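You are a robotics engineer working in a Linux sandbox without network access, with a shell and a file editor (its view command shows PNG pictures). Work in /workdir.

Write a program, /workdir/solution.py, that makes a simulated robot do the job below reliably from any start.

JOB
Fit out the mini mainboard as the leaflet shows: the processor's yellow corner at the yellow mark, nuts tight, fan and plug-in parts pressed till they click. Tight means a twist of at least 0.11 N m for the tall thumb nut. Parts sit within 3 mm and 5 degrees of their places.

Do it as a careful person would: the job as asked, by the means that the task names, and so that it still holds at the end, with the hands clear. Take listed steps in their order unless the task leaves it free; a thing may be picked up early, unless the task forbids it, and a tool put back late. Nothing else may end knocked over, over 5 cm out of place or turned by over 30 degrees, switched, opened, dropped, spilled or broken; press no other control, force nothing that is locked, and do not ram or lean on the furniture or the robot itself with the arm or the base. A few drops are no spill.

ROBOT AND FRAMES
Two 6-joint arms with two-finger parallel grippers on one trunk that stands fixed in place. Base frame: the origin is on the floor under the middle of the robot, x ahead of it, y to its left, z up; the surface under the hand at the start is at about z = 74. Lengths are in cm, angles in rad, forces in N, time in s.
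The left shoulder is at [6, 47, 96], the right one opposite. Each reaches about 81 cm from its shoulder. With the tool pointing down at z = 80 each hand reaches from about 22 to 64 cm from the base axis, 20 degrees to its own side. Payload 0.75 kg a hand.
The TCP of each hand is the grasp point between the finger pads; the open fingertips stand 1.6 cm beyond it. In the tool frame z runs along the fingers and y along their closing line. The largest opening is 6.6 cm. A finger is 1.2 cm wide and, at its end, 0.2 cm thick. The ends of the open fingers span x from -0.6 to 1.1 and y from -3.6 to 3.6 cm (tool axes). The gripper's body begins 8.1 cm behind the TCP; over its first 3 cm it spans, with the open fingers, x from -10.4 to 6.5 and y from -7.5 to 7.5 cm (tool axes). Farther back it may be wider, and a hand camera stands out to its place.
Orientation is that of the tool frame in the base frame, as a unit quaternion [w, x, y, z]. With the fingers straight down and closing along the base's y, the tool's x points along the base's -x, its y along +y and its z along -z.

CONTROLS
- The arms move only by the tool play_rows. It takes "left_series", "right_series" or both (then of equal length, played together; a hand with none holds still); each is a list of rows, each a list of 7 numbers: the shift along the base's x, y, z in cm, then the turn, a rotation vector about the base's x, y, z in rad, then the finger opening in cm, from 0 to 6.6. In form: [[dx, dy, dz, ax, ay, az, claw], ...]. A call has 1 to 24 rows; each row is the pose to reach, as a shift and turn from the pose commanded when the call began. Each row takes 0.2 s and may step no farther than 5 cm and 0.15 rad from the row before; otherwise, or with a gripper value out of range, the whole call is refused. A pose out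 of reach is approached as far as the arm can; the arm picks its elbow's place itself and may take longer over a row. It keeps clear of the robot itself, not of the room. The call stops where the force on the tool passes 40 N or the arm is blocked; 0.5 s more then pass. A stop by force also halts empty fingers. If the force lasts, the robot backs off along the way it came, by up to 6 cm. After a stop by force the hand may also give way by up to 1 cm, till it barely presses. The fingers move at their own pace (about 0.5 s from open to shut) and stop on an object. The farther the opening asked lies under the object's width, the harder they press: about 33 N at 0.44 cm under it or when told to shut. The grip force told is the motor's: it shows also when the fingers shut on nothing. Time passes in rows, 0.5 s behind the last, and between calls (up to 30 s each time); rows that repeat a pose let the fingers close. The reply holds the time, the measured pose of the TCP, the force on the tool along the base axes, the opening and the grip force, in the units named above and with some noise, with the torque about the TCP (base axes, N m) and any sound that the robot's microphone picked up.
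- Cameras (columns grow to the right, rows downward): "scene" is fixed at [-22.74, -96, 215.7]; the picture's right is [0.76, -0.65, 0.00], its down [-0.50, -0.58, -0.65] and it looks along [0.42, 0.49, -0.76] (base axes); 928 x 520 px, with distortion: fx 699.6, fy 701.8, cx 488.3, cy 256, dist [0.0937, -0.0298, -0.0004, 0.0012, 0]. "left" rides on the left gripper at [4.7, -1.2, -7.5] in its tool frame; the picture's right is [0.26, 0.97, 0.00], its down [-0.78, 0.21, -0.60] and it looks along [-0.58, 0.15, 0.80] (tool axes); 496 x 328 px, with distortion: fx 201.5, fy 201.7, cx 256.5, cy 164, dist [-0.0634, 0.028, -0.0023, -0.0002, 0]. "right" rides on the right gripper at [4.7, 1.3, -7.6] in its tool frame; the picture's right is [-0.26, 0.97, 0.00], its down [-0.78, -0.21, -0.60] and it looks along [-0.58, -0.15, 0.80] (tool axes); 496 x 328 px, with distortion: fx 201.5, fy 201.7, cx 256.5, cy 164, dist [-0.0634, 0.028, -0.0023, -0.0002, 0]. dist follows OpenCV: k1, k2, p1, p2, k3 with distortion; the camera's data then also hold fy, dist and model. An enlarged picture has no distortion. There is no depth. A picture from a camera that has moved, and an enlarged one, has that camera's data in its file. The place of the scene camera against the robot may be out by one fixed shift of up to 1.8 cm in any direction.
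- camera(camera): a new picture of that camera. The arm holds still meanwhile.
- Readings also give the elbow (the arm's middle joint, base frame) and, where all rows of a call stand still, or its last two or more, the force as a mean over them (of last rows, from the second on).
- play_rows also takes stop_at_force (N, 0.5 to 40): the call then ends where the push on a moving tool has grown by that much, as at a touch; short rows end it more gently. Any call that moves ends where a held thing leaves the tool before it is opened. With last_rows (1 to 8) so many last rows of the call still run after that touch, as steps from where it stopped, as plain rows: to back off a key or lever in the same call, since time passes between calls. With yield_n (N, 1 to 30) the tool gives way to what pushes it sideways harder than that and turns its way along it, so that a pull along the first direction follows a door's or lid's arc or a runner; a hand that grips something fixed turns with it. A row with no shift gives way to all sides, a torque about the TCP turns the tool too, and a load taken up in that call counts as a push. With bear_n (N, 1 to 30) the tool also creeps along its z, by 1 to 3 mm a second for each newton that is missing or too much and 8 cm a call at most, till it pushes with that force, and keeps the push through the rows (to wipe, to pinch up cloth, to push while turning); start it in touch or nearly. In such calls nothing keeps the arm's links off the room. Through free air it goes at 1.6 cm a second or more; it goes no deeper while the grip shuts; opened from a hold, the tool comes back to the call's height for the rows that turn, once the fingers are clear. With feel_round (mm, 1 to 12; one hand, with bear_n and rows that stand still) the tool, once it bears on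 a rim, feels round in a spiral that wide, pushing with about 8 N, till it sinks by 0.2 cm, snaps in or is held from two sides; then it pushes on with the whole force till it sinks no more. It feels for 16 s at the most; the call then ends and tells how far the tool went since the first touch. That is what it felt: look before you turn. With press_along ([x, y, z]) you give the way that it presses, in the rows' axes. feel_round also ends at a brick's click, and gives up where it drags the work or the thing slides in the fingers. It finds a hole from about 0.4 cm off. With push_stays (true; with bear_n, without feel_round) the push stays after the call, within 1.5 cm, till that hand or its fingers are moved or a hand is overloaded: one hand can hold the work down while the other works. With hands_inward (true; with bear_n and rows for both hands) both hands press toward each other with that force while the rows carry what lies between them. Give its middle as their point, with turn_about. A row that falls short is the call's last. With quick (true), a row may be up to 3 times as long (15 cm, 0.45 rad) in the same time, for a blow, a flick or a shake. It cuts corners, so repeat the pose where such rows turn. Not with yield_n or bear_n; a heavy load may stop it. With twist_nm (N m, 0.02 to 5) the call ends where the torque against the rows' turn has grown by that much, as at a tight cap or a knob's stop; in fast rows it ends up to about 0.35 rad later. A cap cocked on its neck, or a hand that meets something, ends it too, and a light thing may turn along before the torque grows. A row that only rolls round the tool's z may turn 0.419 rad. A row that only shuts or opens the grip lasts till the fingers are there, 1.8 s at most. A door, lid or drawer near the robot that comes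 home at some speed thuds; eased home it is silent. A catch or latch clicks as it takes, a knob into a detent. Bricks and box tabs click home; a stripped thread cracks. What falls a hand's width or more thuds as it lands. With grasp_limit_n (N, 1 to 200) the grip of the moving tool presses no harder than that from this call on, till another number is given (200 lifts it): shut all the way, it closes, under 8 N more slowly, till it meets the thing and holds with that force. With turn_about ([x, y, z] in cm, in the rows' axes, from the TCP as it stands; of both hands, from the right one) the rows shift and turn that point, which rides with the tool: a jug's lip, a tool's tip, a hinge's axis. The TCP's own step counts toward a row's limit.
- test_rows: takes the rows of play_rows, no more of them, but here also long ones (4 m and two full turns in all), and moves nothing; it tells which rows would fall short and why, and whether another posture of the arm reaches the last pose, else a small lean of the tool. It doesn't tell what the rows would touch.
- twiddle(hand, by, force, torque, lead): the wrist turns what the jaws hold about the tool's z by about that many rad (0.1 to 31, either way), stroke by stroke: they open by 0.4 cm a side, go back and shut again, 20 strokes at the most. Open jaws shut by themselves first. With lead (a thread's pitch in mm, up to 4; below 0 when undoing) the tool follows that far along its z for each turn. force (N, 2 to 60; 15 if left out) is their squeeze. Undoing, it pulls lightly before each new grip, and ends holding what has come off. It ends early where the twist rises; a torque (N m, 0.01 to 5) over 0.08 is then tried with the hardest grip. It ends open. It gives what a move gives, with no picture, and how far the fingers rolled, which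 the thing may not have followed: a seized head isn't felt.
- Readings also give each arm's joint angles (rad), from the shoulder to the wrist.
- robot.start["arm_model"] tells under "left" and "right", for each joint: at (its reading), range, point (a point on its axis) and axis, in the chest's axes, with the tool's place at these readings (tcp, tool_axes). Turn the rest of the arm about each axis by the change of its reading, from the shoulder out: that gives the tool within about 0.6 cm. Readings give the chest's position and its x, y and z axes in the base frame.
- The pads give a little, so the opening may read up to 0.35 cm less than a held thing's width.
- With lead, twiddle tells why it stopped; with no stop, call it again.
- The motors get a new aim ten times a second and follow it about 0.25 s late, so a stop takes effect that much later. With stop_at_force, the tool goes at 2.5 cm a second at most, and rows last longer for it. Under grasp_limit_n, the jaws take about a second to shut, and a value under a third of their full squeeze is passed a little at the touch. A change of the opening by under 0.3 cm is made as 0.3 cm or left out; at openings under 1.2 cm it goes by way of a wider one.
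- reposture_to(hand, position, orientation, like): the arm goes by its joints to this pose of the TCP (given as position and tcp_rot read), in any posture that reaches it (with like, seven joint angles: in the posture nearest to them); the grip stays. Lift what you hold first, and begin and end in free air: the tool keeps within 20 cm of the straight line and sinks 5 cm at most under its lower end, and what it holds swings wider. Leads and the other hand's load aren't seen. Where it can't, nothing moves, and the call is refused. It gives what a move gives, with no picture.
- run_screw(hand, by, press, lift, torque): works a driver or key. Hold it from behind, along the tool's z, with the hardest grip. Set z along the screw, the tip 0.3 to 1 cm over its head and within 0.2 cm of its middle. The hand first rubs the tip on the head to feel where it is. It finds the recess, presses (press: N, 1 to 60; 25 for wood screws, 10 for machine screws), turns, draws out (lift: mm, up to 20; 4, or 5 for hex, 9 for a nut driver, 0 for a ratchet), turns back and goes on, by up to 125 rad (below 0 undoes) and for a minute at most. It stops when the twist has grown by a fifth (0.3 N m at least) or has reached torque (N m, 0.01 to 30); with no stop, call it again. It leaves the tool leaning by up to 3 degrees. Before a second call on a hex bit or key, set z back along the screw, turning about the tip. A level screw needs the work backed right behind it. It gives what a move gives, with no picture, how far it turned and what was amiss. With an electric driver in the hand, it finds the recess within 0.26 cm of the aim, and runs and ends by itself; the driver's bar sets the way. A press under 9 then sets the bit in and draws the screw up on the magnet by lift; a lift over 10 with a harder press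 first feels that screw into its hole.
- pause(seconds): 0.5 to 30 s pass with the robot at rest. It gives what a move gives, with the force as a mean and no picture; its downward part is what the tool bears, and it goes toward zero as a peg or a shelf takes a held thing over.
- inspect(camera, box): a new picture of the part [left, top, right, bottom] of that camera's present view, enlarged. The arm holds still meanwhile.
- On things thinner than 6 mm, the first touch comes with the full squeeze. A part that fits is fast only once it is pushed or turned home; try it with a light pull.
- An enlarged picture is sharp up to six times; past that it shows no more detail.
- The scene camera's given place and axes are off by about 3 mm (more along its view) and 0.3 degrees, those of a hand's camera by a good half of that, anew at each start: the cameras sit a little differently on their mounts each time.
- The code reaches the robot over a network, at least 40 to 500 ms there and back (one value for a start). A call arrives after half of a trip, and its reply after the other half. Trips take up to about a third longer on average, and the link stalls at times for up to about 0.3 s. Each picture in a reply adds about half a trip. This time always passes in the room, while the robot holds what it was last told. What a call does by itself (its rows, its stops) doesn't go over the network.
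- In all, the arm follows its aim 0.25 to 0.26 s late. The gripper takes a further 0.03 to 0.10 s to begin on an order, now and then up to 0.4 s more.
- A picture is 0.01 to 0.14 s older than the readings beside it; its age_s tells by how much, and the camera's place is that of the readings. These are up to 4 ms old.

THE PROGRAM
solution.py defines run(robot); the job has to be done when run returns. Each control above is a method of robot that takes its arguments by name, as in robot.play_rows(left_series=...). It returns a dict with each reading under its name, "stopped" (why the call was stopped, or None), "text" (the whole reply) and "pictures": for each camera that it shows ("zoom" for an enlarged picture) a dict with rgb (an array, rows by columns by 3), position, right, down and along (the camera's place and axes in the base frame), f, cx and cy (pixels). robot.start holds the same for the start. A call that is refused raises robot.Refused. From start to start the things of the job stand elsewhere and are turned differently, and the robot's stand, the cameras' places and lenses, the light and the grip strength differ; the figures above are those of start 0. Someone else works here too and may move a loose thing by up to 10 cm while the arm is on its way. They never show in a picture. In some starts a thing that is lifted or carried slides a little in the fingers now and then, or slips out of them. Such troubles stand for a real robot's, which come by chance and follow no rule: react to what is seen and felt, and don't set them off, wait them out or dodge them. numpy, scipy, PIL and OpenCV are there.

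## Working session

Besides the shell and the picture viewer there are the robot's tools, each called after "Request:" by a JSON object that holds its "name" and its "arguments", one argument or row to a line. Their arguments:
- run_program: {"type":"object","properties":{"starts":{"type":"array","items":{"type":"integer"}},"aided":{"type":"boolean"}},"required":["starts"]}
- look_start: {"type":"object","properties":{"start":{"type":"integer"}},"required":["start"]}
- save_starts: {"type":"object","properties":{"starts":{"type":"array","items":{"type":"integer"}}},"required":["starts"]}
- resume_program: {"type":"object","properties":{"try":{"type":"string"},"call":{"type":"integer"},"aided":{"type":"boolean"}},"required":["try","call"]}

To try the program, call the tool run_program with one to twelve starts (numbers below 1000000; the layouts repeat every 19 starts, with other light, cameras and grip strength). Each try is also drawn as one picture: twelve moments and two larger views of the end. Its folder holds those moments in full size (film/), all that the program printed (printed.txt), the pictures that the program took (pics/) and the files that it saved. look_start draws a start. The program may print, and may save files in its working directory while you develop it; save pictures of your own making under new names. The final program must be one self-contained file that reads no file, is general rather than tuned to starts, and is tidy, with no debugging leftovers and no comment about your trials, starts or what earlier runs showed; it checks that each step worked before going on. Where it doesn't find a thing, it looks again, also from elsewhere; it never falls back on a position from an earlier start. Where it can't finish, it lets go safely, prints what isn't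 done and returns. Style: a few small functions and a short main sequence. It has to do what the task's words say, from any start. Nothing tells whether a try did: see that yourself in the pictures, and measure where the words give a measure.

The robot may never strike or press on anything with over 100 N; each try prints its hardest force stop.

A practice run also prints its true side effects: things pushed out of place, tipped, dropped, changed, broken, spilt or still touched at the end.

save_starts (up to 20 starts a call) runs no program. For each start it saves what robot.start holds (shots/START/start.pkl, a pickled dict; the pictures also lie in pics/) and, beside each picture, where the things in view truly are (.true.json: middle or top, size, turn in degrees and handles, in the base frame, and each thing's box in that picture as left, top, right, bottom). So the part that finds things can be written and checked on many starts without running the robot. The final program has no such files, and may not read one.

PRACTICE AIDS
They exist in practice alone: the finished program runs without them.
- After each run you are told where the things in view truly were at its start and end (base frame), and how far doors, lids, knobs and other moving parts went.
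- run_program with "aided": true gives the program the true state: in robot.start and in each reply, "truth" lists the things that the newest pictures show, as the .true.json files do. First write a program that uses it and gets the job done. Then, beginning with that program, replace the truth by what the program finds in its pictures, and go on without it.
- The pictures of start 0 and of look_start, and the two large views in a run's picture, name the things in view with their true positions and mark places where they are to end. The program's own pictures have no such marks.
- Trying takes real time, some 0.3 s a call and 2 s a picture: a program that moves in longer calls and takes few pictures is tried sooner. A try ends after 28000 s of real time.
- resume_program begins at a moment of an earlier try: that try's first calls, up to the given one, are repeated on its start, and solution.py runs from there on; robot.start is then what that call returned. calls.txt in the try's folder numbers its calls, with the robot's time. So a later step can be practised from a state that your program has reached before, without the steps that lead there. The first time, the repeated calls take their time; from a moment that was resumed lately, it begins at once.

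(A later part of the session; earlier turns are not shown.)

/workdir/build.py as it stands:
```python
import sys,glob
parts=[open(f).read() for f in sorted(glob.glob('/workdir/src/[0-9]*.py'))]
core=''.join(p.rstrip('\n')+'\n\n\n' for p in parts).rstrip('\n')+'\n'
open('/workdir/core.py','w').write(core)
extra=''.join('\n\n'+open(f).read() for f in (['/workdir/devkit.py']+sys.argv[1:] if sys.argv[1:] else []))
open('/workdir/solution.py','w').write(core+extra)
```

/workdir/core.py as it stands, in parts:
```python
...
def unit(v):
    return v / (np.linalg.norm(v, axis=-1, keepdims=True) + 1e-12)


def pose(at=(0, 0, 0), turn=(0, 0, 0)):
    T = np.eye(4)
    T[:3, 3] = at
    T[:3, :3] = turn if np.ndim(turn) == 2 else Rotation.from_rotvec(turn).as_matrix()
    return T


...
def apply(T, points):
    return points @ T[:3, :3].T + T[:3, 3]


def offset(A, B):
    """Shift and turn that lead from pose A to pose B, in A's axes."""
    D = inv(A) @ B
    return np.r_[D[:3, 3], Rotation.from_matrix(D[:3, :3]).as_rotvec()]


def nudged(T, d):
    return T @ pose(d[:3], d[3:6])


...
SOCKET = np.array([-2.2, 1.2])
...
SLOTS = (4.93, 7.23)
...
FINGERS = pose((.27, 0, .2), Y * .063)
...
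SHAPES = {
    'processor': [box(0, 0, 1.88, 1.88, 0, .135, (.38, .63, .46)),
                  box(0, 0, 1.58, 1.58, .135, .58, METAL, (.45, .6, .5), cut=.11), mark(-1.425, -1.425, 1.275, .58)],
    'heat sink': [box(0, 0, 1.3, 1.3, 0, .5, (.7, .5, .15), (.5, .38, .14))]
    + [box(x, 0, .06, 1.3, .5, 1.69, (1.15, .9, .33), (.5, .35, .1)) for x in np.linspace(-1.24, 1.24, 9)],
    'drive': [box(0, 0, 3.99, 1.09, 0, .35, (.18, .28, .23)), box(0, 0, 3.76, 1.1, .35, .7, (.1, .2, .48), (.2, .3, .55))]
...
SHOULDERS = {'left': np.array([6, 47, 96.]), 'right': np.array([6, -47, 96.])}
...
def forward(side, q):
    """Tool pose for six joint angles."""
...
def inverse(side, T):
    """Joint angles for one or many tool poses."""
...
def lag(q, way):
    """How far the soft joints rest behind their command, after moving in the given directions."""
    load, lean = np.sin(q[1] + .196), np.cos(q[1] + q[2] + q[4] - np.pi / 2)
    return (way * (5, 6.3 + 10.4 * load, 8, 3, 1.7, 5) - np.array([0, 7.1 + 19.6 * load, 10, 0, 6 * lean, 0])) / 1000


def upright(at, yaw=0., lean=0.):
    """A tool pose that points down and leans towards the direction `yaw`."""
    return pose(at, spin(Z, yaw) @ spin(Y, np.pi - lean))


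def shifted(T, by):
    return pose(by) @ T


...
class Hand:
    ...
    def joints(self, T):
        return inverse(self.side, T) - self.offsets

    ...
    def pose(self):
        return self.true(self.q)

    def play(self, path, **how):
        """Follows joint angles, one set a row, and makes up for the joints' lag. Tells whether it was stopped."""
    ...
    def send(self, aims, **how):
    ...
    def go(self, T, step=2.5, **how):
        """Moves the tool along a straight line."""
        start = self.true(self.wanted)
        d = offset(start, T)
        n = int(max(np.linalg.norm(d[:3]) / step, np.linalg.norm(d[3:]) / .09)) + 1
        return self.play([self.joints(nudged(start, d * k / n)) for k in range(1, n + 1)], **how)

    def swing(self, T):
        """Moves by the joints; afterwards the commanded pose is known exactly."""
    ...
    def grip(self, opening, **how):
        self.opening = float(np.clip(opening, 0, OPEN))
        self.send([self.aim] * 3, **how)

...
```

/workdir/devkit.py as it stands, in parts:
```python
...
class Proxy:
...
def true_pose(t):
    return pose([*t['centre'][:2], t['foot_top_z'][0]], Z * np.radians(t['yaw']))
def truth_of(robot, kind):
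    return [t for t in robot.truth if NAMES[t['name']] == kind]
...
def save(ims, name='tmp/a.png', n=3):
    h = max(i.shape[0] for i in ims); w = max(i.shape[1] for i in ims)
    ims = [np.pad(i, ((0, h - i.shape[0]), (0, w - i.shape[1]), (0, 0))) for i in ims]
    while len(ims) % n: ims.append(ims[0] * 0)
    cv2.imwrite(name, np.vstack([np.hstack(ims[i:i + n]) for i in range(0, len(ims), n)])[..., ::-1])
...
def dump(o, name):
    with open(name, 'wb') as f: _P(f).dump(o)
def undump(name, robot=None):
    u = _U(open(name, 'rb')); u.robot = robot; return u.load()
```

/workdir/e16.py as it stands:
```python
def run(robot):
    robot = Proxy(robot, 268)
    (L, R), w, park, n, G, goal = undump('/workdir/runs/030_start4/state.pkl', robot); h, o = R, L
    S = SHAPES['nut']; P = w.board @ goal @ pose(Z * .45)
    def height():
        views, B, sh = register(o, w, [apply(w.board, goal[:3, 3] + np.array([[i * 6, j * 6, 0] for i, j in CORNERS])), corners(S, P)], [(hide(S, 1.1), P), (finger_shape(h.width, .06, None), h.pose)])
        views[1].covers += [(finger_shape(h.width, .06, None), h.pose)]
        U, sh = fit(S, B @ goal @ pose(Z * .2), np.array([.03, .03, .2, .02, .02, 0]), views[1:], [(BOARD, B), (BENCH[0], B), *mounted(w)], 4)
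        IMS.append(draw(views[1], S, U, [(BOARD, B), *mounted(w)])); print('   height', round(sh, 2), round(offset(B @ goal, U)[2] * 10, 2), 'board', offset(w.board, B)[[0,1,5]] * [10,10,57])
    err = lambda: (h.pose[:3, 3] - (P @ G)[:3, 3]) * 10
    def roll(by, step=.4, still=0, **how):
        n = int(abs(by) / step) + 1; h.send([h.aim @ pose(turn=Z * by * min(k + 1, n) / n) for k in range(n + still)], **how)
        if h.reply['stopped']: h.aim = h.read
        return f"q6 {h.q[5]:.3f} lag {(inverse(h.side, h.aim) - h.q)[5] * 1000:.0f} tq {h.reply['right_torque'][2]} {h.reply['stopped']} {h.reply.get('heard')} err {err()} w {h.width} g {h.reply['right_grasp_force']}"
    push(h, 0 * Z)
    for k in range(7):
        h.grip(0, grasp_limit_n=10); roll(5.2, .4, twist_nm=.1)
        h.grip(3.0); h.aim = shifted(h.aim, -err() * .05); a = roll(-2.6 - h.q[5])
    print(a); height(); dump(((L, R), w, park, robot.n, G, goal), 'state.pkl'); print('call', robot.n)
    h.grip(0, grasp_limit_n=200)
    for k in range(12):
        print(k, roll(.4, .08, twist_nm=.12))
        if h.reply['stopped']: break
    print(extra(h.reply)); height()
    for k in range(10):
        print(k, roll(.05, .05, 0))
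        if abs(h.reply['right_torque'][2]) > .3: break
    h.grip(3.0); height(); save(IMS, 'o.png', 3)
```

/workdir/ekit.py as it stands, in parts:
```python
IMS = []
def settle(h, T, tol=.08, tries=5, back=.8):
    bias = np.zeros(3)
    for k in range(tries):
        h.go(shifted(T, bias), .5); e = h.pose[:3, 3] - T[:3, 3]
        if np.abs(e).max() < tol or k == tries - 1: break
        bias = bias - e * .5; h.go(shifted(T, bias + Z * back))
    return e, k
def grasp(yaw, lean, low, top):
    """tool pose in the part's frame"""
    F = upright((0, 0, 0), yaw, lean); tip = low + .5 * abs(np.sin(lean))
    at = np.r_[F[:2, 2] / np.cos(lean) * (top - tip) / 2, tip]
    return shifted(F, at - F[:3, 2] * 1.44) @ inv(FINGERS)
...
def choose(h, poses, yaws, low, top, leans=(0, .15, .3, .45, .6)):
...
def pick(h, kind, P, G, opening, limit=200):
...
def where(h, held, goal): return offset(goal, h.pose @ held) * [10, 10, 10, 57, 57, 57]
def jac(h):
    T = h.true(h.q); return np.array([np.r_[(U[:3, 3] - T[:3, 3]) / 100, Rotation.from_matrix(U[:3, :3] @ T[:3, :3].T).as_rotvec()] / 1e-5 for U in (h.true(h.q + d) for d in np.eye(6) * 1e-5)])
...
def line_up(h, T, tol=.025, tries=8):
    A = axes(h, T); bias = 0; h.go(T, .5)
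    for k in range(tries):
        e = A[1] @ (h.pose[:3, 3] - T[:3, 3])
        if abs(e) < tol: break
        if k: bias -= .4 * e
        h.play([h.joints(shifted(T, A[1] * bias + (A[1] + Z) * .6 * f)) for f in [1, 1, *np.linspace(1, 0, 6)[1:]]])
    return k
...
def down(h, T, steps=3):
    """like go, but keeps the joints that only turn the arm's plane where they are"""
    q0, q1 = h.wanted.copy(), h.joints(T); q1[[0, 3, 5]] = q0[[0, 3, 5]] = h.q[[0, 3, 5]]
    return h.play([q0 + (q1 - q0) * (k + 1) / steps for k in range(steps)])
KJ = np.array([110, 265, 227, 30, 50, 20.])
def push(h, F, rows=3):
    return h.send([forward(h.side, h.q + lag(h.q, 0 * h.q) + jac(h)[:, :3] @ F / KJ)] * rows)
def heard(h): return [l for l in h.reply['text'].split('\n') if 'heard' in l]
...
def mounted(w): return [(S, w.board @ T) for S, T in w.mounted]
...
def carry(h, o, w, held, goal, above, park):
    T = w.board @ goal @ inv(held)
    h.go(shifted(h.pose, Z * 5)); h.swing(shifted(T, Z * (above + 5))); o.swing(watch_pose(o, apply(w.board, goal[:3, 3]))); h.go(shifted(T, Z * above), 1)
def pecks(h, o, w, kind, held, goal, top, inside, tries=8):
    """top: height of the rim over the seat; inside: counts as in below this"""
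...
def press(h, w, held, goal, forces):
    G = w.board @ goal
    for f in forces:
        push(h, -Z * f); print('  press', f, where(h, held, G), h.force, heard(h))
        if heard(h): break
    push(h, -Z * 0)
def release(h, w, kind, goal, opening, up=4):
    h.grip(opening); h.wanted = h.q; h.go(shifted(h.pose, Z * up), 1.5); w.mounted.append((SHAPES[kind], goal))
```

Request:
{"name": "resume_program", "arguments": {
  "try": "030_start4",
  "call": 268,
  "aided": true
}}

```text
start 4: the program ran to its end; ended at 465 s after 56 calls; force stops 0; side effects: none; picture: runs/033_start4/film.png
truly, at the start (base frame, cm): green mainboard middle [40.8, 2.9, 76.0], turned -92.0 degrees; processor middle [30.9, 19.0, 75.7], turned -93.0 degrees; low cooler middle [46.3, 20.5, 75.5], turned -86.0 degrees; orange spacer middle [46.1, 35.7, 74.6], turned -87.0 degrees; orange spacer middle [36.5, 41.0, 74.6], turned -29.0 degrees; orange spacer middle [60.6, 30.0, 74.6], turned 125.0 degrees; orange spacer middle [38.3, 16.4, 74.6], turned -101.0 degrees; tall thumb nut middle [46.2, -10.0, 75.0], turned -21.0 degrees; tall thumb nut middle [49.3, -15.5, 75.3], turned 130.0 degrees; tall thumb nut middle [68.8, -22.3, 75.0], turned -33.0 degrees; tall thumb nut middle [50.5, -32.6, 75.0], turned 174.0 degrees; red memory module middle [35.7, -9.8, 76.2], turned -92.0 degrees; red memory module middle [35.6, -14.0, 76.2], turned -92.0 degrees; small fan middle [37.3, 34.9, 74.6], turned -148.0 degrees; blue drive middle [33.8, -25.6, 74.6], turned -75.0 degrees; gold heat sink middle [28.1, -21.5, 74.8], turned -44.0 degrees
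truly, at the end (base frame, cm): green mainboard middle [40.7, 2.9, 76.0], turned -92.0 degrees; processor middle [42.0, 5.0, 75.8], turned -92.0 degrees; low cooler middle [42.0, 4.9, 77.7], turned -92.0 degrees; orange spacer middle [38.4, 8.8, 76.0], turned -87.0 degrees; orange spacer middle [45.9, 8.6, 76.0], turned -29.0 degrees; orange spacer middle [60.6, 30.0, 74.6], turned 125.0 degrees; orange spacer middle [38.1, 1.4, 76.0], turned -100.0 degrees; tall thumb nut middle [38.1, 1.4, 78.4], turned 128.0 degrees; tall thumb nut middle [49.3, -15.5, 75.3], turned 130.0 degrees; tall thumb nut middle [68.8, -22.3, 75.0], turned -33.0 degrees; tall thumb nut middle [50.5, -32.6, 75.0], turned 174.0 degrees; red memory module middle [36.1, -8.6, 76.2], turned -85.0 degrees; red memory module middle [36.4, -12.8, 76.2], turned -85.0 degrees; small fan middle [37.3, 34.9, 74.6], turned -148.0 degrees; blue drive middle [33.8, -25.6, 74.6], turned -75.0 degrees; gold heat sink middle [28.1, -21.5, 74.8], turned -44.0 degrees
q6 -2.582 lag -9 tq -0.06 None None err [2.33 0.88 0.55] w 3.0 g 0.1
   height 0.58 0.49 board [0.53 1.85 0.23]
call 299
0 q6 -2.205 lag 15 tq 0.08 None None err [ 2.86 -0.11  0.38] w 1.84 g 33.4
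1 q6 -1.804 lag 13 tq 0.02 None None err [ 2.76 -0.82  0.49] w 1.84 g 33.4
2 q6 -1.403 lag 13 tq 0.08 None None err [ 2.25 -1.44  0.47] w 1.84 g 33.0
3 q6 -1.003 lag 12 tq 0.17 None None err [ 1.79 -2.04  0.61] w 1.84 g 32.8
4 q6 -0.610 lag 20 tq 0.22 None None err [ 0.8  -1.86  0.3 ] w 1.84 g 33.3
5 q6 -0.212 lag 21 tq 0.16 None None err [ 0.76 -0.65  0.36] w 1.84 g 32.9
6 q6 0.193 lag 16 tq 0.23 None None err [1.53 0.26 0.24] w 1.84 g 33.0
7 q6 0.592 lag 18 tq 0.24 None None err [1.55 0.07 0.37] w 1.84 g 33.0
8 q6 0.992 lag 17 tq 0.21 None None err [ 1.57 -0.13  0.38] w 1.84 g 33.5
9 q6 1.393 lag 17 tq 0.22 None None err [ 2.15 -0.94  0.67] w 1.84 g 32.8
10 q6 1.789 lag 20 tq 0.21 None None err [ 1.46 -0.95  0.26] w 1.84 g 32.9
11 q6 2.191 lag 18 tq 0.24 None None err [0.57 0.86 0.67] w 1.84 g 33.4
right joints allow a turn about the tool's z of: [0.698, -5.236] | stops so far: 7, the hardest at 56 N
   height 0.73 0.2 board [0.21 1.75 0.19]
0 q6 2.241 lag 18 tq 0.19 None None err [0.55 1.27 0.66] w 1.84 g 33.2
1 q6 2.297 lag 12 tq 0.15 None None err [0.45 1.28 0.39] w 1.84 g 33.6
2 q6 2.346 lag 14 tq 0.11 None None err [0.55 1.17 0.37] w 1.84 g 33.3
3 q6 2.393 lag 16 tq 0.18 None None err [0.56 0.87 0.39] w 1.84 g 33.1
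4 q6 2.443 lag 16 tq 0.17 None None err [0.45 0.87 0.47] w 1.84 g 32.9
5 q6 2.492 lag 18 tq 0.24 None None err [0.36 0.76 0.47] w 1.84 g 33.6
6 q6 2.537 lag 22 tq 0.31 None None err [0.55 1.27 0.47] w 1.84 g 33.1
   height 0.6 0.2 board [0.44 1.68 0.13]
```

```bash
cd /workdir
python3 - <<'EOF'
s=open('/workdir/e16.py').read()
i=s.index("    push(h, 0 * Z)")
s=s[:i]+'''    h.go(shifted(h.pose, Z * 6)); az = np.arctan2(*(P[:3, 3] - SHOULDERS[h.side])[1::-1]); N = pose(P[:3, 3]); sunk = 0
    for k, (lean, half, step) in enumerate([(-.5, 1.1, .14)] * 3 + [(-.5, 1.1, .07)] * 2 + [(-.75, .8, .14)] * 3 + [(-.25, 1.2, .14)] * 3):
        at = lambda a: shifted(N, -Z * sunk) @ grasp(az + np.pi + a, lean, 2.4, 3.3) if 0 else shifted(N, -Z * sunk) @ grasp(az + a, -lean, 2.4, 3.3)
        if k in (0, 5, 8):
            h.grip(3.2); h.go(shifted(h.pose, Z * 4)); h.swing(shifted(at(half), Z * 4)); h.go(shifted(at(half), Z * 1.5)); print('settle', settle(h, at(half), .1), h.q)
        h.grip(0, grasp_limit_n=200); out = []
        angles = np.linspace(half, -half, int(2 * half / step) + 2)
        for part in np.array_split(angles[1:], 4 if k % 3 == 0 else 1):
            h.play([h.joints(at(a)) for a in part]); out.append(f"{(h.pose[:3, 3] - at(part[-1])[:3, 3]) * 10} F {h.force} tq {h.reply['right_torque'][2]} w {h.width} {h.reply['stopped'] or ''}")
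        sunk += 2 * half * .07 / 6.283
        h.grip(3.2); h.play([h.joints(at(a)) for a in np.linspace(-half, half, int(2 * half / .14) + 2)[1:]])
        print(k, lean, '\\n   '.join(out), '\\n   back', (h.pose[:3, 3] - at(half)[:3, 3]) * 10, round(h.reply['time']))
        if k in (2, 4, 7, 10): height()
    save(IMS, 'o.png', 2)
'''
open('/workdir/e17.py','w').write(s)
EOF
python3 build.py ecal.py ekit.py e17.py
```

```text
(no output)
```

Request:
{"name": "resume_program", "arguments": {
  "try": "030_start4",
  "call": 268,
  "aided": true
}}

```text
start 4: the program ran to its end; ended at 507 s after 93 calls; force stops 0; side effects: none; picture: runs/034_start4/film.png
truly, at the start (base frame, cm): green mainboard middle [40.8, 2.9, 76.0], turned -92.0 degrees; processor middle [30.9, 19.0, 75.7], turned -93.0 degrees; low cooler middle [46.3, 20.5, 75.5], turned -86.0 degrees; orange spacer middle [46.1, 35.7, 74.6], turned -87.0 degrees; orange spacer middle [36.5, 41.0, 74.6], turned -29.0 degrees; orange spacer middle [60.6, 30.0, 74.6], turned 125.0 degrees; orange spacer middle [38.3, 16.4, 74.6], turned -101.0 degrees; tall thumb nut middle [46.2, -10.0, 75.0], turned -21.0 degrees; tall thumb nut middle [49.3, -15.5, 75.3], turned 130.0 degrees; tall thumb nut middle [68.8, -22.3, 75.0], turned -33.0 degrees; tall thumb nut middle [50.5, -32.6, 75.0], turned 174.0 degrees; red memory module middle [35.7, -9.8, 76.2], turned -92.0 degrees; red memory module middle [35.6, -14.0, 76.2], turned -92.0 degrees; small fan middle [37.3, 34.9, 74.6], turned -148.0 degrees; blue drive middle [33.8, -25.6, 74.6], turned -75.0 degrees; gold heat sink middle [28.1, -21.5, 74.8], turned -44.0 degrees
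truly, at the end (base frame, cm): green mainboard middle [40.8, 2.8, 76.0], turned -91.0 degrees; processor middle [42.0, 5.0, 75.8], turned -91.0 degrees; low cooler middle [42.0, 4.9, 77.7], turned -91.0 degrees; orange spacer middle [38.4, 8.8, 76.0], turned -86.0 degrees; orange spacer middle [45.8, 8.7, 76.0], turned -29.0 degrees; orange spacer middle [60.6, 30.0, 74.6], turned 125.0 degrees; orange spacer middle [38.1, 1.3, 76.0], turned -99.0 degrees; tall thumb nut middle [38.2, 1.3, 78.6], turned 157.0 degrees; tall thumb nut middle [49.3, -15.5, 75.3], turned 130.0 degrees; tall thumb nut middle [68.8, -22.3, 75.0], turned -33.0 degrees; tall thumb nut middle [50.5, -32.6, 75.0], turned 174.0 degrees; red memory module middle [36.1, -8.6, 76.2], turned -85.0 degrees; red memory module middle [36.4, -12.8, 76.2], turned -85.0 degrees; small fan middle [37.3, 34.9, 74.6], turned -148.0 degrees; blue drive middle [33.8, -25.6, 74.6], turned -75.0 degrees; gold heat sink middle [28.1, -21.5, 74.8], turned -44.0 degrees
settle (array([ 0.04, -0.04,  0.03]), 0) [ 0.79  0.86  1.15  0.68  1.04 -1.64]
0 -0.5 [-0.01  0.37 -0.41] F [ 3.8  4.  -3. ] tq 0.01 w 1.84 
   [-0.09  0.83  0.07] F [ 4.6  5.7 -3.5] tq 0.04 w 1.84 
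   [0.61 0.87 1.23] F [-0.5 -3.5  0.7] tq 0.06 w 1.84 
   [0.71 0.76 1.78] F [-1.9 -4.8  2.2] tq 0.04 w 1.84  
   back [ 0.99 -1.69 -1.14] 366
1 -0.5 [-0.01  0.96  1.31] F [-1.9 -5.   1.5] tq 0.07 w 1.84  
   back [ 0.82 -0.5  -1.2 ] 377
2 -0.5 [0.5  0.39 1.29] F [ 0.3 -3.7  0.8] tq 0.05 w 1.8  
   back [ 1.52 -1.08 -0.35] 388
   height 0.78 3.46 board [1.06 1.57 0.51]
3 -0.5 [-0.06 -0.68 -0.57] F [ 2.4  2.6 -2.3] tq 0.05 w 1.84 
   [-0.31 -0.   -0.09] F [ 2.1  1.7 -2.7] tq 0.04 w 1.84 
   [0.   0.48 0.57] F [-2.1 -4.6  1.9] tq 0.06 w 1.84 
   [0.4  0.79 1.34] F [-0.4 -3.8  0.8] tq 0.09 w 1.84  
   back [ 0.87 -1.09 -1.32] 405
4 -0.5 [0.8  0.99 0.99] F [-0.9 -4.3  0.9] tq 0.08 w 1.84  
   back [ 0.68 -2.02 -0.88] 420
   height 0.77 2.96 board [0.36 2.14 0.49]
settle (array([-0.03, -0.01,  0.03]), 2) [ 0.75  0.76  1.48  1.17  0.75 -1.87]
5 -0.75 [ 2.91 -2.32  1.55] F [ 2.6  3.3 -1.9] tq -0.03 w 1.84  
   back [-6.78  2.4   1.23] 438
6 -0.75 [-3.82  1.46  1.31] F [3.4 4.5 0.2] tq 0.03 w 1.84 
   [-1.28  0.43  1.4 ] F [ 2.7  5.5 -0.2] tq -0.02 w 1.84 
   [ 0.66 -1.5   1.43] F [ 2.1  3.7 -1.2] tq -0.02 w 1.84 
   [ 1.69 -4.1   1.43] F [ 1.8  4.6 -0.1] tq 0.05 w 1.84  
   back [-5.39  0.78  1.55] 445
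7 -0.75 [ 2.17 -4.27  1.86] F [ 0.2  2.7 -0.4] tq 0.03 w 1.84  
   back [-4.6   0.85  2.96] 450
   height 0.85 3.1 board [0.94 2.05 0.66]
settle (array([0.1 , 0.27, 0.49]), 4) [ 0.87  0.91  0.97  0.38  1.18 -1.46]
8 -0.25 [ 4.97 -1.12  4.18] F [-0.2 -5.4  4.2] tq 0.09 w 1.84  
   back [-0.12 -0.19 -0.55] 480
9 -0.25 [ 0.6   0.31 -0.33] F [ 5.6  5.7 -1.9] tq 0.03 w 1.84 
   [ 1.53  0.53 -0.05] F [ 2.6  3.2 -5.4] tq 0.06 w 1.84 
   [ 2.23 -0.18  0.64] F [-1.1 -3.7  0.2] tq 0.03 w 1.84 
   [ 2.48 -0.74  0.64] F [-2.9 -5.   0.9] tq 0.09 w 1.84  
   back [ 0.18 -0.5  -0.2 ] 494
10 -0.25 [ 2.28 -0.86  1.19] F [-0.6 -4.1  0.1] tq 0.06 w 1.84  
   back [ 1.15 -0.69 -0.16] 506
   height 0.62 2.05 board [1.1  1.95 0.86]
```

```bash
cd /workdir
cat > e18.py <<'EOF'
def run(robot):
    robot = Proxy(robot, 268)
    (L, R), w, park, n, G, goal = undump('/workdir/runs/030_start4/state.pkl', robot); h, o = R, L
    w.mounted.append((SHAPES['nut'], goal @ pose(Z * .45)))
    h.go(shifted(h.pose, Z * 8)); h.swing(upright([36, -30, 92])); r = robot.camera(camera='right'); print([(t['name'], t['centre'], t['yaw']) for t in r['truth'] if 'radio' in t['name']])
    rad = truth_of(robot, 'radio'); two = np.array([0, np.pi])
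    jobs = [('drive', pose((33.6, -25.7, 74), Z * np.radians(-75)), pose((-3.6, -6.2, 1.5)), two, .5, 1.2, 3.4, .25, 2.2)]
    if rad: jobs += [('radio', true_pose(rad[0]), pose((-7.2, 1.2, 1.5)), two + np.pi / 2, .65, 1.25, 2.6, .25, 1.4)]
    for kind, P, goal, yaws, low, top, opening, rimh, wd in jobs:
        if kind == 'radio': h, o = R, L
        best = []
        for flip in (0, np.pi):
            g = goal @ pose(turn=Z * flip)
            try: G = choose(h, [P, w.board @ g], yaws, low, top); best.append((abs(h.joints(w.board @ g @ G)[5]), flip))
            except Exception as e: pass
        if not best: print('no grasp', kind); continue
        goal = goal @ pose(turn=Z * min(best)[1]); G = choose(h, [P, w.board @ goal], yaws, low, top)
        o.swing(park[o]); held = pick(h, kind, P, G, opening)
        carry(h, o, w, held, goal, 1.5, park)
        held = pecks(h, o, w, kind, held, goal, rimh, .19); press(h, w, held, goal, [6, 10, 14, 18, 22, 26, 30]); release(h, w, kind, goal, wd + .8)
    print('call', robot.n)
    save([i for k, i in enumerate(IMS)], 'o.png', 5); IMS.clear()
    R.go(shifted(R.pose, Z * 8)); R.swing(park[R]); h, o = L, R
    P = pose((37.2, 34.8, 74), Z * np.radians(-148)); goal = pose((*SOCKET, 4.89))
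    held = pick(h, 'fan', P, choose(h, [P, w.board @ goal], np.arange(4) * np.pi / 2, .45, 1.2), 6.4)
    carry(h, o, w, held, goal, 2, park)
    held = pecks(h, o, w, 'fan', held, goal, .23, .19); press(h, w, held, goal, [6, 10, 14, 18, 22, 26, 30]); release(h, w, 'fan', goal, 5.8)
    L.go(shifted(L.pose, Z * 8)); L.swing(park[L])
    dump(((L, R), w, park, robot.n), 'state.pkl'); print('call', robot.n)
    save([i for k, i in enumerate(IMS)], 'o2.png', 3)
EOF
python3 build.py ecal.py ekit.py e18.py
```

```text
(no output)
```

Request:
{"name": "resume_program", "arguments": {
  "try": "030_start4",
  "call": 268,
  "aided": true
}}

```text
start 4: the program crashed; ended at 386 s after 32 calls; force stops 0; side effects: pc drive is still touched; picture: runs/035_start4/film.png
truly, at the start (base frame, cm): green mainboard middle [40.8, 2.9, 76.0], turned -92.0 degrees; processor middle [30.9, 19.0, 75.7], turned -93.0 degrees; low cooler middle [46.3, 20.5, 75.5], turned -86.0 degrees; orange spacer middle [46.1, 35.7, 74.6], turned -87.0 degrees; orange spacer middle [36.5, 41.0, 74.6], turned -29.0 degrees; orange spacer middle [60.6, 30.0, 74.6], turned 125.0 degrees; orange spacer middle [38.3, 16.4, 74.6], turned -101.0 degrees; tall thumb nut middle [46.2, -10.0, 75.0], turned -21.0 degrees; tall thumb nut middle [49.3, -15.5, 75.3], turned 130.0 degrees; tall thumb nut middle [68.8, -22.3, 75.0], turned -33.0 degrees; tall thumb nut middle [50.5, -32.6, 75.0], turned 174.0 degrees; red memory module middle [35.7, -9.8, 76.2], turned -92.0 degrees; red memory module middle [35.6, -14.0, 76.2], turned -92.0 degrees; small fan middle [37.3, 34.9, 74.6], turned -148.0 degrees; blue drive middle [33.8, -25.6, 74.6], turned -75.0 degrees; gold heat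 sink middle [28.1, -21.5, 74.8], turned -44.0 degrees
truly, at the end (base frame, cm): green mainboard middle [40.8, 2.9, 76.0], turned -92.0 degrees; processor middle [42.1, 5.0, 75.8], turned -92.0 degrees; low cooler middle [42.1, 4.9, 77.7], turned -92.0 degrees; orange spacer middle [38.5, 8.9, 76.0], turned -87.0 degrees; orange spacer middle [45.9, 8.7, 76.0], turned -29.0 degrees; orange spacer middle [60.6, 30.0, 74.6], turned 125.0 degrees; orange spacer middle [38.1, 1.4, 76.0], turned -100.0 degrees; tall thumb nut middle [38.2, 1.4, 78.8], turned 167.0 degrees; tall thumb nut middle [49.3, -15.5, 75.3], turned 130.0 degrees; tall thumb nut middle [68.8, -22.3, 75.0], turned -33.0 degrees; tall thumb nut middle [50.5, -32.6, 75.0], turned 174.0 degrees; red memory module middle [36.1, -8.6, 76.2], turned -85.0 degrees; red memory module middle [36.4, -12.8, 76.2], turned -85.0 degrees; small fan middle [37.3, 34.9, 74.6], turned -148.0 degrees; blue drive middle [34.7, 6.6, 76.2], turned -92.0 degrees; gold heat sink middle [28.1, -21.5, 74.8], turned -44.0 degrees
[('purple radio module', [59.0, -33.1, 74.7], 135.0)]
grasp (np.float64(3.141592653589793), 0.15)
grasp (np.float64(0.0), 0.15)
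grasp (np.float64(3.141592653589793), 0.15)
seen 0.7 [-0.29 -0.26 -0.05 -0.   -0.04 -0.18]
settle (array([ 0.06, -0.06,  0.06]), 0)
width 2.08 33.5
held 0.48 moved [ 0.06 -0.21  0.04] [-0.13 -0.1  -0.13]
relate [0.63 0.64 0.52] board [-0.11  0.01  0.05] held [-0.01 -0.01  0.07] [ 0.06  0.05 -0.01]
  peck 0 [-0.82  0.04 10.53] [ 0.04 -0.23  1.38] [-0.24 -0.27  0.12] [-8.16  0.23  3.1 ] []
  press 6 [ 1.11  0.09  0.74 -0.05 -0.58  0.26] [-1.73 -2.06  3.42] []
  press 10 [ 1.16 -0.02  0.64 -0.12 -0.66  0.26] [0.34 1.01 7.55] []
  press 14 [ 1.12 -0.11  0.54 -0.05 -0.57  0.26] [0.41 2.02 9.57] []
  press 18 [ 1.05 -0.15  0.36  0.05 -0.66  0.33] [ 2.51  5.8  13.41] []
  press 22 [ 1.06 -0.23  0.31  0.32 -0.72  0.55] [ 3.23  6.75 15.8 ] []
  press 26 [ 1.27 -0.32  0.31  0.32 -0.72  0.55] [ 3.36  8.21 18.29] []
  press 30 [ 1.52 -0.21 -0.55  0.5  -0.87  0.62] [ 3.63  8.16 20.34] []
Traceback (most recent call last):
  File "solution.py", line 740, in run
    held = pecks(h, o, w, kind, held, goal, rimh, .19); press(h, w, held, goal, [6, 10, 14, 18, 22, 26, 30]); release(h, w, kind, goal, wd + .8)
                                                        ~~~~~^^^^^^^^^^^^^^^^^^^^^^^^^^^^^^^^^^^^^^^^^^^^^^^
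  File "solution.py", line 716, in press
    push(h, -Z * 0)
    ~~~~^^^^^^^^^^^
  File "solution.py", line 666, in push
    return h.send([forward(h.side, h.q + lag(h.q, 0 * h.q) + jac(h)[:, :3] @ F / KJ)] * rows)
           ~~~~~~^^^^^^^^^^^^^^^^^^^^^^^^^^^^^^^^^^^^^^^^^^^^^^^^^^^^^^^^^^^^^^^^^^^^^^^^^^^^
  File "solution.py", line 427, in send
    self.note(self.robot.play_rows(**{self.side + '_series': np.round(rows, 5).tolist()}, **how))
              ~~~~~~~~~~~~~~~~~~~~^^^^^^^^^^^^^^^^^^^^^^^^^^^^^^^^^^^^^^^^^^^^^^^^^^^^^^^^^^^^^^
  File "solution.py", line 524, in call
    r = f(**kw); s.n += 1
Refused: row 1 steps farther than a row can; nothing moved
```

```bash
cd /workdir && cat $(ls -d runs/* | tail -1)/printed.txt | head -40
```

```text
[('purple radio module', [59.0, -33.1, 74.7], 135.0)]
grasp (np.float64(3.141592653589793), 0.15)
grasp (np.float64(0.0), 0.15)
grasp (np.float64(3.141592653589793), 0.15)
seen 0.7 [-0.29 -0.26 -0.05 -0.   -0.04 -0.18]
settle (array([ 0.06, -0.06,  0.06]), 0)
width 2.08 33.5
held 0.48 moved [ 0.06 -0.21  0.04] [-0.13 -0.1  -0.13]
relate [0.63 0.64 0.52] board [-0.11  0.01  0.05] held [-0.01 -0.01  0.07] [ 0.06  0.05 -0.01]
  peck 0 [-0.82  0.04 10.53] [ 0.04 -0.23  1.38] [-0.24 -0.27  0.12] [-8.16  0.23  3.1 ] []
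  press 6 [ 1.11  0.09  0.74 -0.05 -0.58  0.26] [-1.73 -2.06  3.42] []
  press 10 [ 1.16 -0.02  0.64 -0.12 -0.66  0.26] [0.34 1.01 7.55] []
  press 14 [ 1.12 -0.11  0.54 -0.05 -0.57  0.26] [0.41 2.02 9.57] []
  press 18 [ 1.05 -0.15  0.36  0.05 -0.66  0.33] [ 2.51  5.8  13.41] []
  press 22 [ 1.06 -0.23  0.31  0.32 -0.72  0.55] [ 3.23  6.75 15.8 ] []
  press 26 [ 1.27 -0.32  0.31  0.32 -0.72  0.55] [ 3.36  8.21 18.29] []
  press 30 [ 1.52 -0.21 -0.55  0.5  -0.87  0.62] [ 3.63  8.16 20.34] []
Traceback (most recent call last):
  File "solution.py", line 740, in run
    held = pecks(h, o, w, kind, held, goal, rimh, .19); press(h, w, held, goal, [6, 10, 14, 18, 22, 26, 30]); release(h, w, kind, goal, wd + .8)
                                                        ~~~~~^^^^^^^^^^^^^^^^^^^^^^^^^^^^^^^^^^^^^^^^^^^^^^^
  File "solution.py", line 716, in press
    push(h, -Z * 0)
    ~~~~^^^^^^^^^^^
  File "solution.py", line 666, in push
    return h.send([forward(h.side, h.q + lag(h.q, 0 * h.q) + jac(h)[:, :3] @ F / KJ)] * rows)
           ~~~~~~^^^^^^^^^^^^^^^^^^^^^^^^^^^^^^^^^^^^^^^^^^^^^^^^^^^^^^^^^^^^^^^^^^^^^^^^^^^^
  File "solution.py", line 427, in send
    self.note(self.robot.play_rows(**{self.side + '_series': np.round(rows, 5).tolist()}, **how))
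              ~~~~~~~~~~~~~~~~~~~~^^^^^^^^^^^^^^^^^^^^^^^^^^^^^^^^^^^^^^^^^^^^^^^^^^^^^^^^^^^^^^
  File "solution.py", line 524, in call
    r = f(**kw); s.n += 1
```

```bash
cd /workdir && python3 - <<'EOF'
s=open('ekit.py').read()
s=s.replace('''    return h.send([forward(h.side, h.q + lag(h.q, 0 * h.q) + jac(h)[:, :3] @ F / KJ)] * rows)''','''    T = forward(h.side, h.q + lag(h.q, 0 * h.q) + jac(h)[:, :3] @ F / KJ); d = offset(h.aim, T)
    return h.send([nudged(h.aim, d * min(1, (k + 1) / 2)) for k in range(rows + 1)])''')
s=s.replace("print('  press', f, where(h, held, G), h.force, heard(h))","print('  press', f, where(h, held, G), h.force, heard(h), (inverse(h.side, h.aim) - h.q) * 1000, jac(h) @ np.r_[h.force, h.reply[h.side + '_torque']], h.reply['stopped'] or '')")
s=s.replace("        if heard(h): break\n","        if heard(h) or h.reply['stopped']: break\n")
open('ekit.py','w').write(s)
s=open('e18.py').read()
s=s.replace("[6, 10, 14, 18, 22, 26, 30]","[10, 16, 22, 28, 34, 40, 46, 52]")
open('e18.py','w').write(s)
EOF
python3 build.py ecal.py ekit.py e18.py
```

```text
(no output)
```

Request:
{"name": "resume_program", "arguments": {
  "try": "030_start4",
  "call": 268,
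  "aided": true
}}

```text
start 4: the program ran to its end; ended at 438 s after 69 calls; force stops 0; side effects: none; picture: runs/036_start4/film.png
truly, at the start (base frame, cm): green mainboard middle [40.8, 2.9, 76.0], turned -92.0 degrees; processor middle [30.9, 19.0, 75.7], turned -93.0 degrees; low cooler middle [46.3, 20.5, 75.5], turned -86.0 degrees; orange spacer middle [46.1, 35.7, 74.6], turned -87.0 degrees; orange spacer middle [36.5, 41.0, 74.6], turned -29.0 degrees; orange spacer middle [60.6, 30.0, 74.6], turned 125.0 degrees; orange spacer middle [38.3, 16.4, 74.6], turned -101.0 degrees; tall thumb nut middle [46.2, -10.0, 75.0], turned -21.0 degrees; tall thumb nut middle [49.3, -15.5, 75.3], turned 130.0 degrees; tall thumb nut middle [68.8, -22.3, 75.0], turned -33.0 degrees; tall thumb nut middle [50.5, -32.6, 75.0], turned 174.0 degrees; red memory module middle [35.7, -9.8, 76.2], turned -92.0 degrees; red memory module middle [35.6, -14.0, 76.2], turned -92.0 degrees; small fan middle [37.3, 34.9, 74.6], turned -148.0 degrees; blue drive middle [33.8, -25.6, 74.6], turned -75.0 degrees; gold heat sink middle [28.1, -21.5, 74.8], turned -44.0 degrees
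truly, at the end (base frame, cm): green mainboard middle [40.8, 2.9, 76.0], turned -92.0 degrees; low cooler middle [42.0, 5.1, 77.7], turned -92.0 degrees; orange spacer middle [38.4, 9.0, 76.0], turned -92.0 degrees; orange spacer middle [45.9, 8.7, 76.0], turned -27.0 degrees; orange spacer middle [60.6, 30.0, 74.6], turned 125.0 degrees; orange spacer middle [38.1, 1.4, 76.0], turned -100.0 degrees; tall thumb nut middle [38.2, 1.4, 78.8], turned 167.0 degrees; tall thumb nut middle [49.3, -15.5, 75.3], turned 130.0 degrees; tall thumb nut middle [68.8, -22.3, 75.0], turned -33.0 degrees; tall thumb nut middle [50.5, -32.6, 75.0], turned 174.0 degrees; red memory module middle [36.1, -8.6, 76.2], turned -85.0 degrees; red memory module middle [36.4, -12.8, 76.2], turned -85.0 degrees; small fan middle [42.0, 5.1, 79.6], turned -92.0 degrees; blue drive middle [34.7, 6.7, 76.1], turned -92.0 degrees; gold heat sink middle [28.1, -21.5, 74.8], turned -44.0 degrees; purple radio module middle [59.0, -33.1, 74.7], turned 135.0 degrees
[('purple radio module', [59.0, -33.1, 74.7], 135.0)]
grasp (np.float64(3.141592653589793), 0.15)
grasp (np.float64(0.0), 0.15)
grasp (np.float64(3.141592653589793), 0.15)
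seen 0.7 [-0.29 -0.26 -0.05 -0.   -0.04 -0.18]
settle (array([ 0.06, -0.06,  0.06]), 0)
width 2.08 33.5
held 0.48 moved [ 0.06 -0.21  0.04] [-0.13 -0.1  -0.13]
relate [0.63 0.64 0.52] board [-0.11  0.01  0.05] held [-0.01 -0.01  0.07] [ 0.06  0.04 -0.02]
  peck 0 [-1.47 -0.12  7.16] [ 0.23 -0.28  0.98] [-0.04  0.01  0.05] [-7.64  0.53  1.8 ] []
  press 10 [ 0.24  0.26  0.72  0.08 -0.24  0.28] [0.87 1.42 7.45] [] [-1.13 -4.48  7.93 -1.6   1.37  1.07] [-0.05 -4.97 -3.02  0.08 -0.74 -0.04] 
  press 16 [ 0.59  0.05  0.52  0.   -0.32  0.28] [ 0.76  2.39 12.33] [] [ 0.16 10.96 12.77 -9.19  8.58  0.25] [ 0.31 -8.02 -4.77  0.35 -1.01 -0.04] 
  press 22 [ 0.92 -0.21  0.36  0.28 -0.39  0.59] [ 2.43  5.74 16.01] [] [-1.66 27.55 15.52 -7.57 18.46  2.73] [  0.3  -10.86  -6.99   0.45  -1.83   0.01] 
  press 28 [ 1.05 -0.25 -0.12  0.36 -0.46  0.58] [ 1.19  4.71 19.37] [] [ -0.73  38.16  29.1  -12.22  19.6   -1.55] [  0.63 -12.75  -7.75   0.59  -1.77   0.05] 
  press 34 [ 1.54 -0.49 -1.55  0.63 -0.68  0.72] [ 4.92 11.74 21.64] [] [ -2.14  51.32  35.61 -10.63  25.5   -1.61] [  0.66 -15.41 -10.64   0.62  -3.25   0.  ] 
  press 40 [ 1.83 -0.18 -4.11  0.89 -0.75  0.87] [ 6.07 12.31 25.99] ['heard: snap'] [ -0.86  63.35  42.86 -14.39  34.56   1.04] [  0.21 -18.27 -12.35   0.54  -3.62   0.  ] 
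no grasp radio
call 301
grasp (np.float64(1.5707963267948966), 0)
seen 1.0 [ 0.06  0.02 -0.04 -0.01 -0.01 -0.63]
settle (array([ 0.  ,  0.01, -0.04]), 2)
width 4.88 33.2
held 0.97 moved [ 0.03  0.05 -0.  ] [-0.01  0.05 -0.19]
relate [0.91 0.69 0.89] board [0.13 0.17 0.01] held [ 0.02 -0.   -0.03] [0.15 0.38 0.13]
  peck 1 [-0.87  0.06  6.63] [-0.12 -0.52  1.52] [-0.05 -0.12 -0.29] [-6.56 -1.21  3.1 ] []
  press 10 [ 0.65 -0.26  1.32 -0.05 -0.12 -0.28] [ 0.93 -0.78  6.91] [] [ 0.2  -5.11  5.98 -3.21  0.39  0.16] [ 0.11 -4.04 -2.4   0.17 -0.33  0.  ] 
  press 16 [ 0.4  -0.37  1.22 -0.05 -0.24 -0.29] [ 2.43 -2.36 12.4 ] [] [-0.71 11.61  5.88 -3.71  6.63 -1.16] [ 0.23 -7.4  -4.66  0.21 -0.81 -0.05] 
  press 22 [-0.26 -0.31  0.81 -0.06 -0.36 -0.19] [ 1.04 -1.23 17.07] [] [-1.45 24.37 12.09 -5.46  9.13  0.13] [-0.02 -9.75 -5.51  0.21 -0.55  0.02] 
  press 28 [-0.16 -0.45  0.01 -0.17 -0.36 -0.08] [ 4.35 -4.56 22.44] ['heard: snap'] [-0.27 32.24 27.44 -6.91  4.55  1.13] [  0.17 -13.13  -8.2    0.49  -1.23   0.04] 
call 337
```

```bash
cd /workdir && cat $(ls -d runs/* | tail -1)/printed.txt | head -24
```

```text
[('purple radio module', [59.0, -33.1, 74.7], 135.0)]
grasp (np.float64(3.141592653589793), 0.15)
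grasp (np.float64(0.0), 0.15)
grasp (np.float64(3.141592653589793), 0.15)
seen 0.7 [-0.29 -0.26 -0.05 -0.   -0.04 -0.18]
settle (array([ 0.06, -0.06,  0.06]), 0)
width 2.08 33.5
held 0.48 moved [ 0.06 -0.21  0.04] [-0.13 -0.1  -0.13]
relate [0.63 0.64 0.52] board [-0.11  0.01  0.05] held [-0.01 -0.01  0.07] [ 0.06  0.04 -0.02]
  peck 0 [-1.47 -0.12  7.16] [ 0.23 -0.28  0.98] [-0.04  0.01  0.05] [-7.64  0.53  1.8 ] []
  press 10 [ 0.24  0.26  0.72  0.08 -0.24  0.28] [0.87 1.42 7.45] [] [-1.13 -4.48  7.93 -1.6   1.37  1.07] [-0.05 -4.97 -3.02  0.08 -0.74 -0.04] 
  press 16 [ 0.59  0.05  0.52  0.   -0.32  0.28] [ 0.76  2.39 12.33] [] [ 0.16 10.96 12.77 -9.19  8.58  0.25] [ 0.31 -8.02 -4.77  0.35 -1.01 -0.04] 
  press 22 [ 0.92 -0.21  0.36  0.28 -0.39  0.59] [ 2.43  5.74 16.01] [] [-1.66 27.55 15.52 -7.57 18.46  2.73] [  0.3  -10.86  -6.99   0.45  -1.83   0.01] 
  press 28 [ 1.05 -0.25 -0.12  0.36 -0.46  0.58] [ 1.19  4.71 19.37] [] [ -0.73  38.16  29.1  -12.22  19.6   -1.55] [  0.63 -12.75  -7.75   0.59  -1.77   0.05] 
  press 34 [ 1.54 -0.49 -1.55  0.63 -0.68  0.72] [ 4.92 11.74 21.64] [] [ -2.14  51.32  35.61 -10.63  25.5   -1.61] [  0.66 -15.41 -10.64   0.62  -3.25   0.  ] 
  press 40 [ 1.83 -0.18 -4.11  0.89 -0.75  0.87] [ 6.07 12.31 25.99] ['heard: snap'] [ -0.86  63.35  42.86 -14.39  34.56   1.04] [  0.21 -18.27 -12.35   0.54  -3.62   0.  ] 
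no grasp radio
call 301
grasp (np.float64(1.5707963267948966), 0)
seen 1.0 [ 0.06  0.02 -0.04 -0.01 -0.01 -0.63]
settle (array([ 0.  ,  0.01, -0.04]), 2)
width 4.88 33.2
held 0.97 moved [ 0.03  0.05 -0.  ] [-0.01  0.05 -0.19]
relate [0.91 0.69 0.89] board [0.13 0.17 0.01] held [ 0.02 -0.   -0.03] [0.15 0.38 0.13]
```

```bash
cd /workdir
sed -i 's/KJ = np.array(\[110, 265, 227, 30, 50, 20.\])/KJ = np.array([200, 200, 235, 45, 105, 25.])/' ekit.py
cat > e19.py <<'EOF'
def tip_press(h, w, goal, top, G):
    T = w.board @ goal @ G; tip = apply(FINGERS, Z * 1.44)
    low = 0.5 * np.sqrt(1 - T[2, 2] ** 2); edge = apply(T, tip) - unit(T[:3, 0]) * .5 * np.sign(T[2, 0]) * (abs(T[2, 0]) > .05)
    T = shifted(T, apply(w.board @ goal, Z * top) - edge)
    h.go(shifted(T, Z * 1.5), 1); h.grip(0); print('tip', line_up(h, shifted(T, Z * .7), .06), offset(T, h.pose) * 10); down(h, shifted(T, Z * .05))
    for f in (8, 14, 20, 26, 32, 38):
        push(h, -Z * f, 2); print('  press', f, (h.pose[:3, 3] - T[:3, 3]) * 10, h.force, heard(h), (inverse(h.side, h.aim) - h.q) * 1000, h.reply['stopped'] or '')
        if heard(h) or h.reply['stopped']: break
    push(h, 0 * Z); h.wanted = h.q; h.go(shifted(h.pose, Z * 4))
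def run(robot):
    robot = Proxy(robot, 337)
    (L, R), w, park, n = undump('/workdir/runs/036_start4/state.pkl', robot); h, o = R, L; two = np.array([0, np.pi])
    for at, x in (((36.1, -8.6), SLOTS[0]), ((36.4, -12.8), SLOTS[1])):
        P = pose((*at, 74.6), Z * np.radians(-85)); goal = pose((x, .8, 1.5)); kind = 'memory'
        G = choose(h, [P, w.board @ goal], two + np.pi / 2, 1.9, 3.1)
        o.swing(park[o]); held = pick(h, kind, P, G, 1.8)
        carry(h, o, w, held, goal, 1.8, park)
        held = pecks(h, o, w, kind, held, goal, .73, .4); press(h, w, held, goal, [6]); release(h, w, kind, goal, 1.4, 2.5)
        tip_press(h, w, goal, 3.3, G)
    print('call', robot.n)
    save([i for k, i in enumerate(IMS)], 'o.png', 4); IMS.clear()
EOF
python3 build.py ecal.py ekit.py e19.py
```

```text
(no output)
```

Request:
{"name": "resume_program", "arguments": {
  "try": "036_start4",
  "call": 337,
  "aided": true
}}

```text
start 4: the program ran to its end; ended at 694 s after 178 calls; force stops 2, the hardest at 40 N; side effects: none; picture: runs/037_start4/film.png
truly, at the start (base frame, cm): green mainboard middle [40.8, 2.9, 76.0], turned -92.0 degrees; processor middle [30.9, 19.0, 75.7], turned -93.0 degrees; low cooler middle [46.3, 20.5, 75.5], turned -86.0 degrees; orange spacer middle [46.1, 35.7, 74.6], turned -87.0 degrees; orange spacer middle [36.5, 41.0, 74.6], turned -29.0 degrees; orange spacer middle [60.6, 30.0, 74.6], turned 125.0 degrees; orange spacer middle [38.3, 16.4, 74.6], turned -101.0 degrees; tall thumb nut middle [46.2, -10.0, 75.0], turned -21.0 degrees; tall thumb nut middle [49.3, -15.5, 75.3], turned 130.0 degrees; tall thumb nut middle [68.8, -22.3, 75.0], turned -33.0 degrees; tall thumb nut middle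 [50.5, -32.6, 75.0], turned 174.0 degrees; red memory module middle [35.7, -9.8, 76.2], turned -92.0 degrees; red memory module middle [35.6, -14.0, 76.2], turned -92.0 degrees; small fan middle [37.3, 34.9, 74.6], turned -148.0 degrees; blue drive middle [33.8, -25.6, 74.6], turned -75.0 degrees; gold heat sink middle [28.1, -21.5, 74.8], turned -44.0 degrees
truly, at the end (base frame, cm): green mainboard middle [40.8, 2.9, 76.0], turned -92.0 degrees; processor middle [42.0, 5.1, 75.8], turned -92.0 degrees; low cooler middle [42.0, 5.1, 77.7], turned -92.0 degrees; orange spacer middle [38.4, 9.0, 76.0], turned -94.0 degrees; orange spacer middle [45.9, 8.7, 76.0], turned -27.0 degrees; orange spacer middle [60.6, 30.0, 74.6], turned 125.0 degrees; orange spacer middle [38.1, 1.4, 76.0], turned -100.0 degrees; tall thumb nut middle [38.1, 1.4, 78.8], turned 167.0 degrees; tall thumb nut middle [49.3, -15.5, 75.3], turned 130.0 degrees; tall thumb nut middle [68.8, -22.3, 75.0], turned -33.0 degrees; tall thumb nut middle [50.5, -32.6, 75.0], turned 174.0 degrees; red memory module middle [41.6, -3.1, 76.4], turned -128.0 degrees; red memory module middle [41.5, -6.7, 75.2], turned 88.0 degrees; small fan middle [42.0, 5.1, 79.6], turned -92.0 degrees; blue drive middle [34.7, 6.7, 76.1], turned -92.0 degrees; gold heat sink middle [28.1, -21.5, 74.8], turned -44.0 degrees
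8 1.8 8.1] [] [ -0.04 -10.29   5.96   1.43  -4.84   0.39] 
  press 20 [ -5.93  -8.52 -24.75] [-1.3 -2.4 20. ] [] [-0.1  27.15 20.5   3.15 -6.38 -0.03] 
  press 26 [ -5.95  -8.42 -24.97] [ 0.  -0.5 28.6] [] [ 0.32 48.73 18.6   3.23  1.93  0.74] 
  press 32 [ -5.85  -8.42 -25.17] [ 0.3 -1.9 34.2] [] [ 0.14 64.19 28.62  5.4  -1.26  0.14] 
  press 38 [ -6.09  -6.11 -23.82] [0.3 0.7 3.1] [] [0. 0. 0. 0. 0. 0.] stopped in row 3 (right hand): the force on the tool passed its limit at 40 N (the readings are from after the stop); the commanded pose is now the measured one
grasp (np.float64(1.5707963267948966), 0)
seen 0.91 [-0.02 -0.54 -0.01 -0.01  0.   -0.15]
settle (array([-0.03,  0.03,  0.07]), 2)
width 0.58 32.6
held 0.69 moved [0.   0.07 0.02] [-0.    0.03 -0.32]
relate [0.86 0.62 0.53] board [ 0.04  0.05 -0.08] held [-0.07 -0.01  0.01] [-0.17  0.8   0.39]
  peck 0 [-0.02 -0.13 13.53] [ 3.46  0.31 12.12] [ 0.39  0.5  -0.02] [-8.8  -0.99 10.3 ] []
  peck 4 [ 0.18 -0.53 12.33] [ 3.15 -0.58 12.02] [ 0.39  0.5  -0.13] [-6.29 -0.28 10.  ] []
  peck 7 [-0.33  0.86 12.23] [ 3.09  0.88 11.91] [0.27 0.48 0.21] [-10.18  -0.04  12.1 ] []
relate [0.84 0.55 0.52] board [ 0.02  0.04 -0.01] held [-0.04  0.01 -0.03] [-0.25  0.42 -0.13]
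  peck 2 [ 0.63  0.01 12.85] [ 3.68 -0.09 12.45] [ 0.31  0.43 -0.19] [-10.6    0.03  12.3 ] []
  peck 6 [-0.18 -0.05 12.46] [ 3.04 -0.14 12.35] [0.4  0.52 0.29] [-9.57  0.33 10.9 ] []
  peck 2 [-0.16  0.04 12.35] [ 2.84 -0.02 12.34] [ 0.19  0.42 -0.07] [-8.43  0.34 11.8 ] []
relate [0.75 0.55 0.55] board [ 0.    0.04 -0.  ] held [ 0.03 -0.   -0.01] [-0.07  0.41  0.25]
  peck 2 [-0.86  0.05 12.49] [ 3.34 -0.42 12.38] [0.26 0.42 0.23] [-9.21  1.02 12.  ] []
  peck 4 [-3.3   0.3  12.01] [ 3.53  0.88 11.75] [0.14 0.52 0.35] [-6.56 -0.08  9.9 ] []
FAILED
  press 6 [-3.77  1.56 11.84  0.26  0.54  0.24] [0.55 0.85 8.58] [] [-0.41 -7.64 -1.8   3.28  0.93 -3.18] [ 0.08 -4.83 -2.73 -0.13 -0.23 -0.03] 
tip 0 [-1.02  0.08 -7.41  0.01 -0.02 -0.02]
  press 8 [-1.72 -1.6  -5.82] [-0.9 -0.5  1.5] [] [-0.81 -8.61 -9.27 -0.    4.74 -2.19] 
  press 14 [ -5.98  -7.03 -21.61] [-0.3  0.2  1.3] [] [ 0.41 -8.38 -4.74  1.59  3.76  2.84] 
  press 20 [ -8.68  -9.11 -31.38] [-0.3 -0.3 12.7] [] [-0.31 14.36  9.03 -0.62  4.56 -0.78] 
  press 26 [ -9.29  -9.44 -33.99] [-0.6 -0.3  3.5] [] [0. 0. 0. 0. 0. 0.] stopped in row 3 (right hand): the force on the tool passed its limit at 40 N (the readings are from after the stop); the commanded pose is now the measured one
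call 515
```

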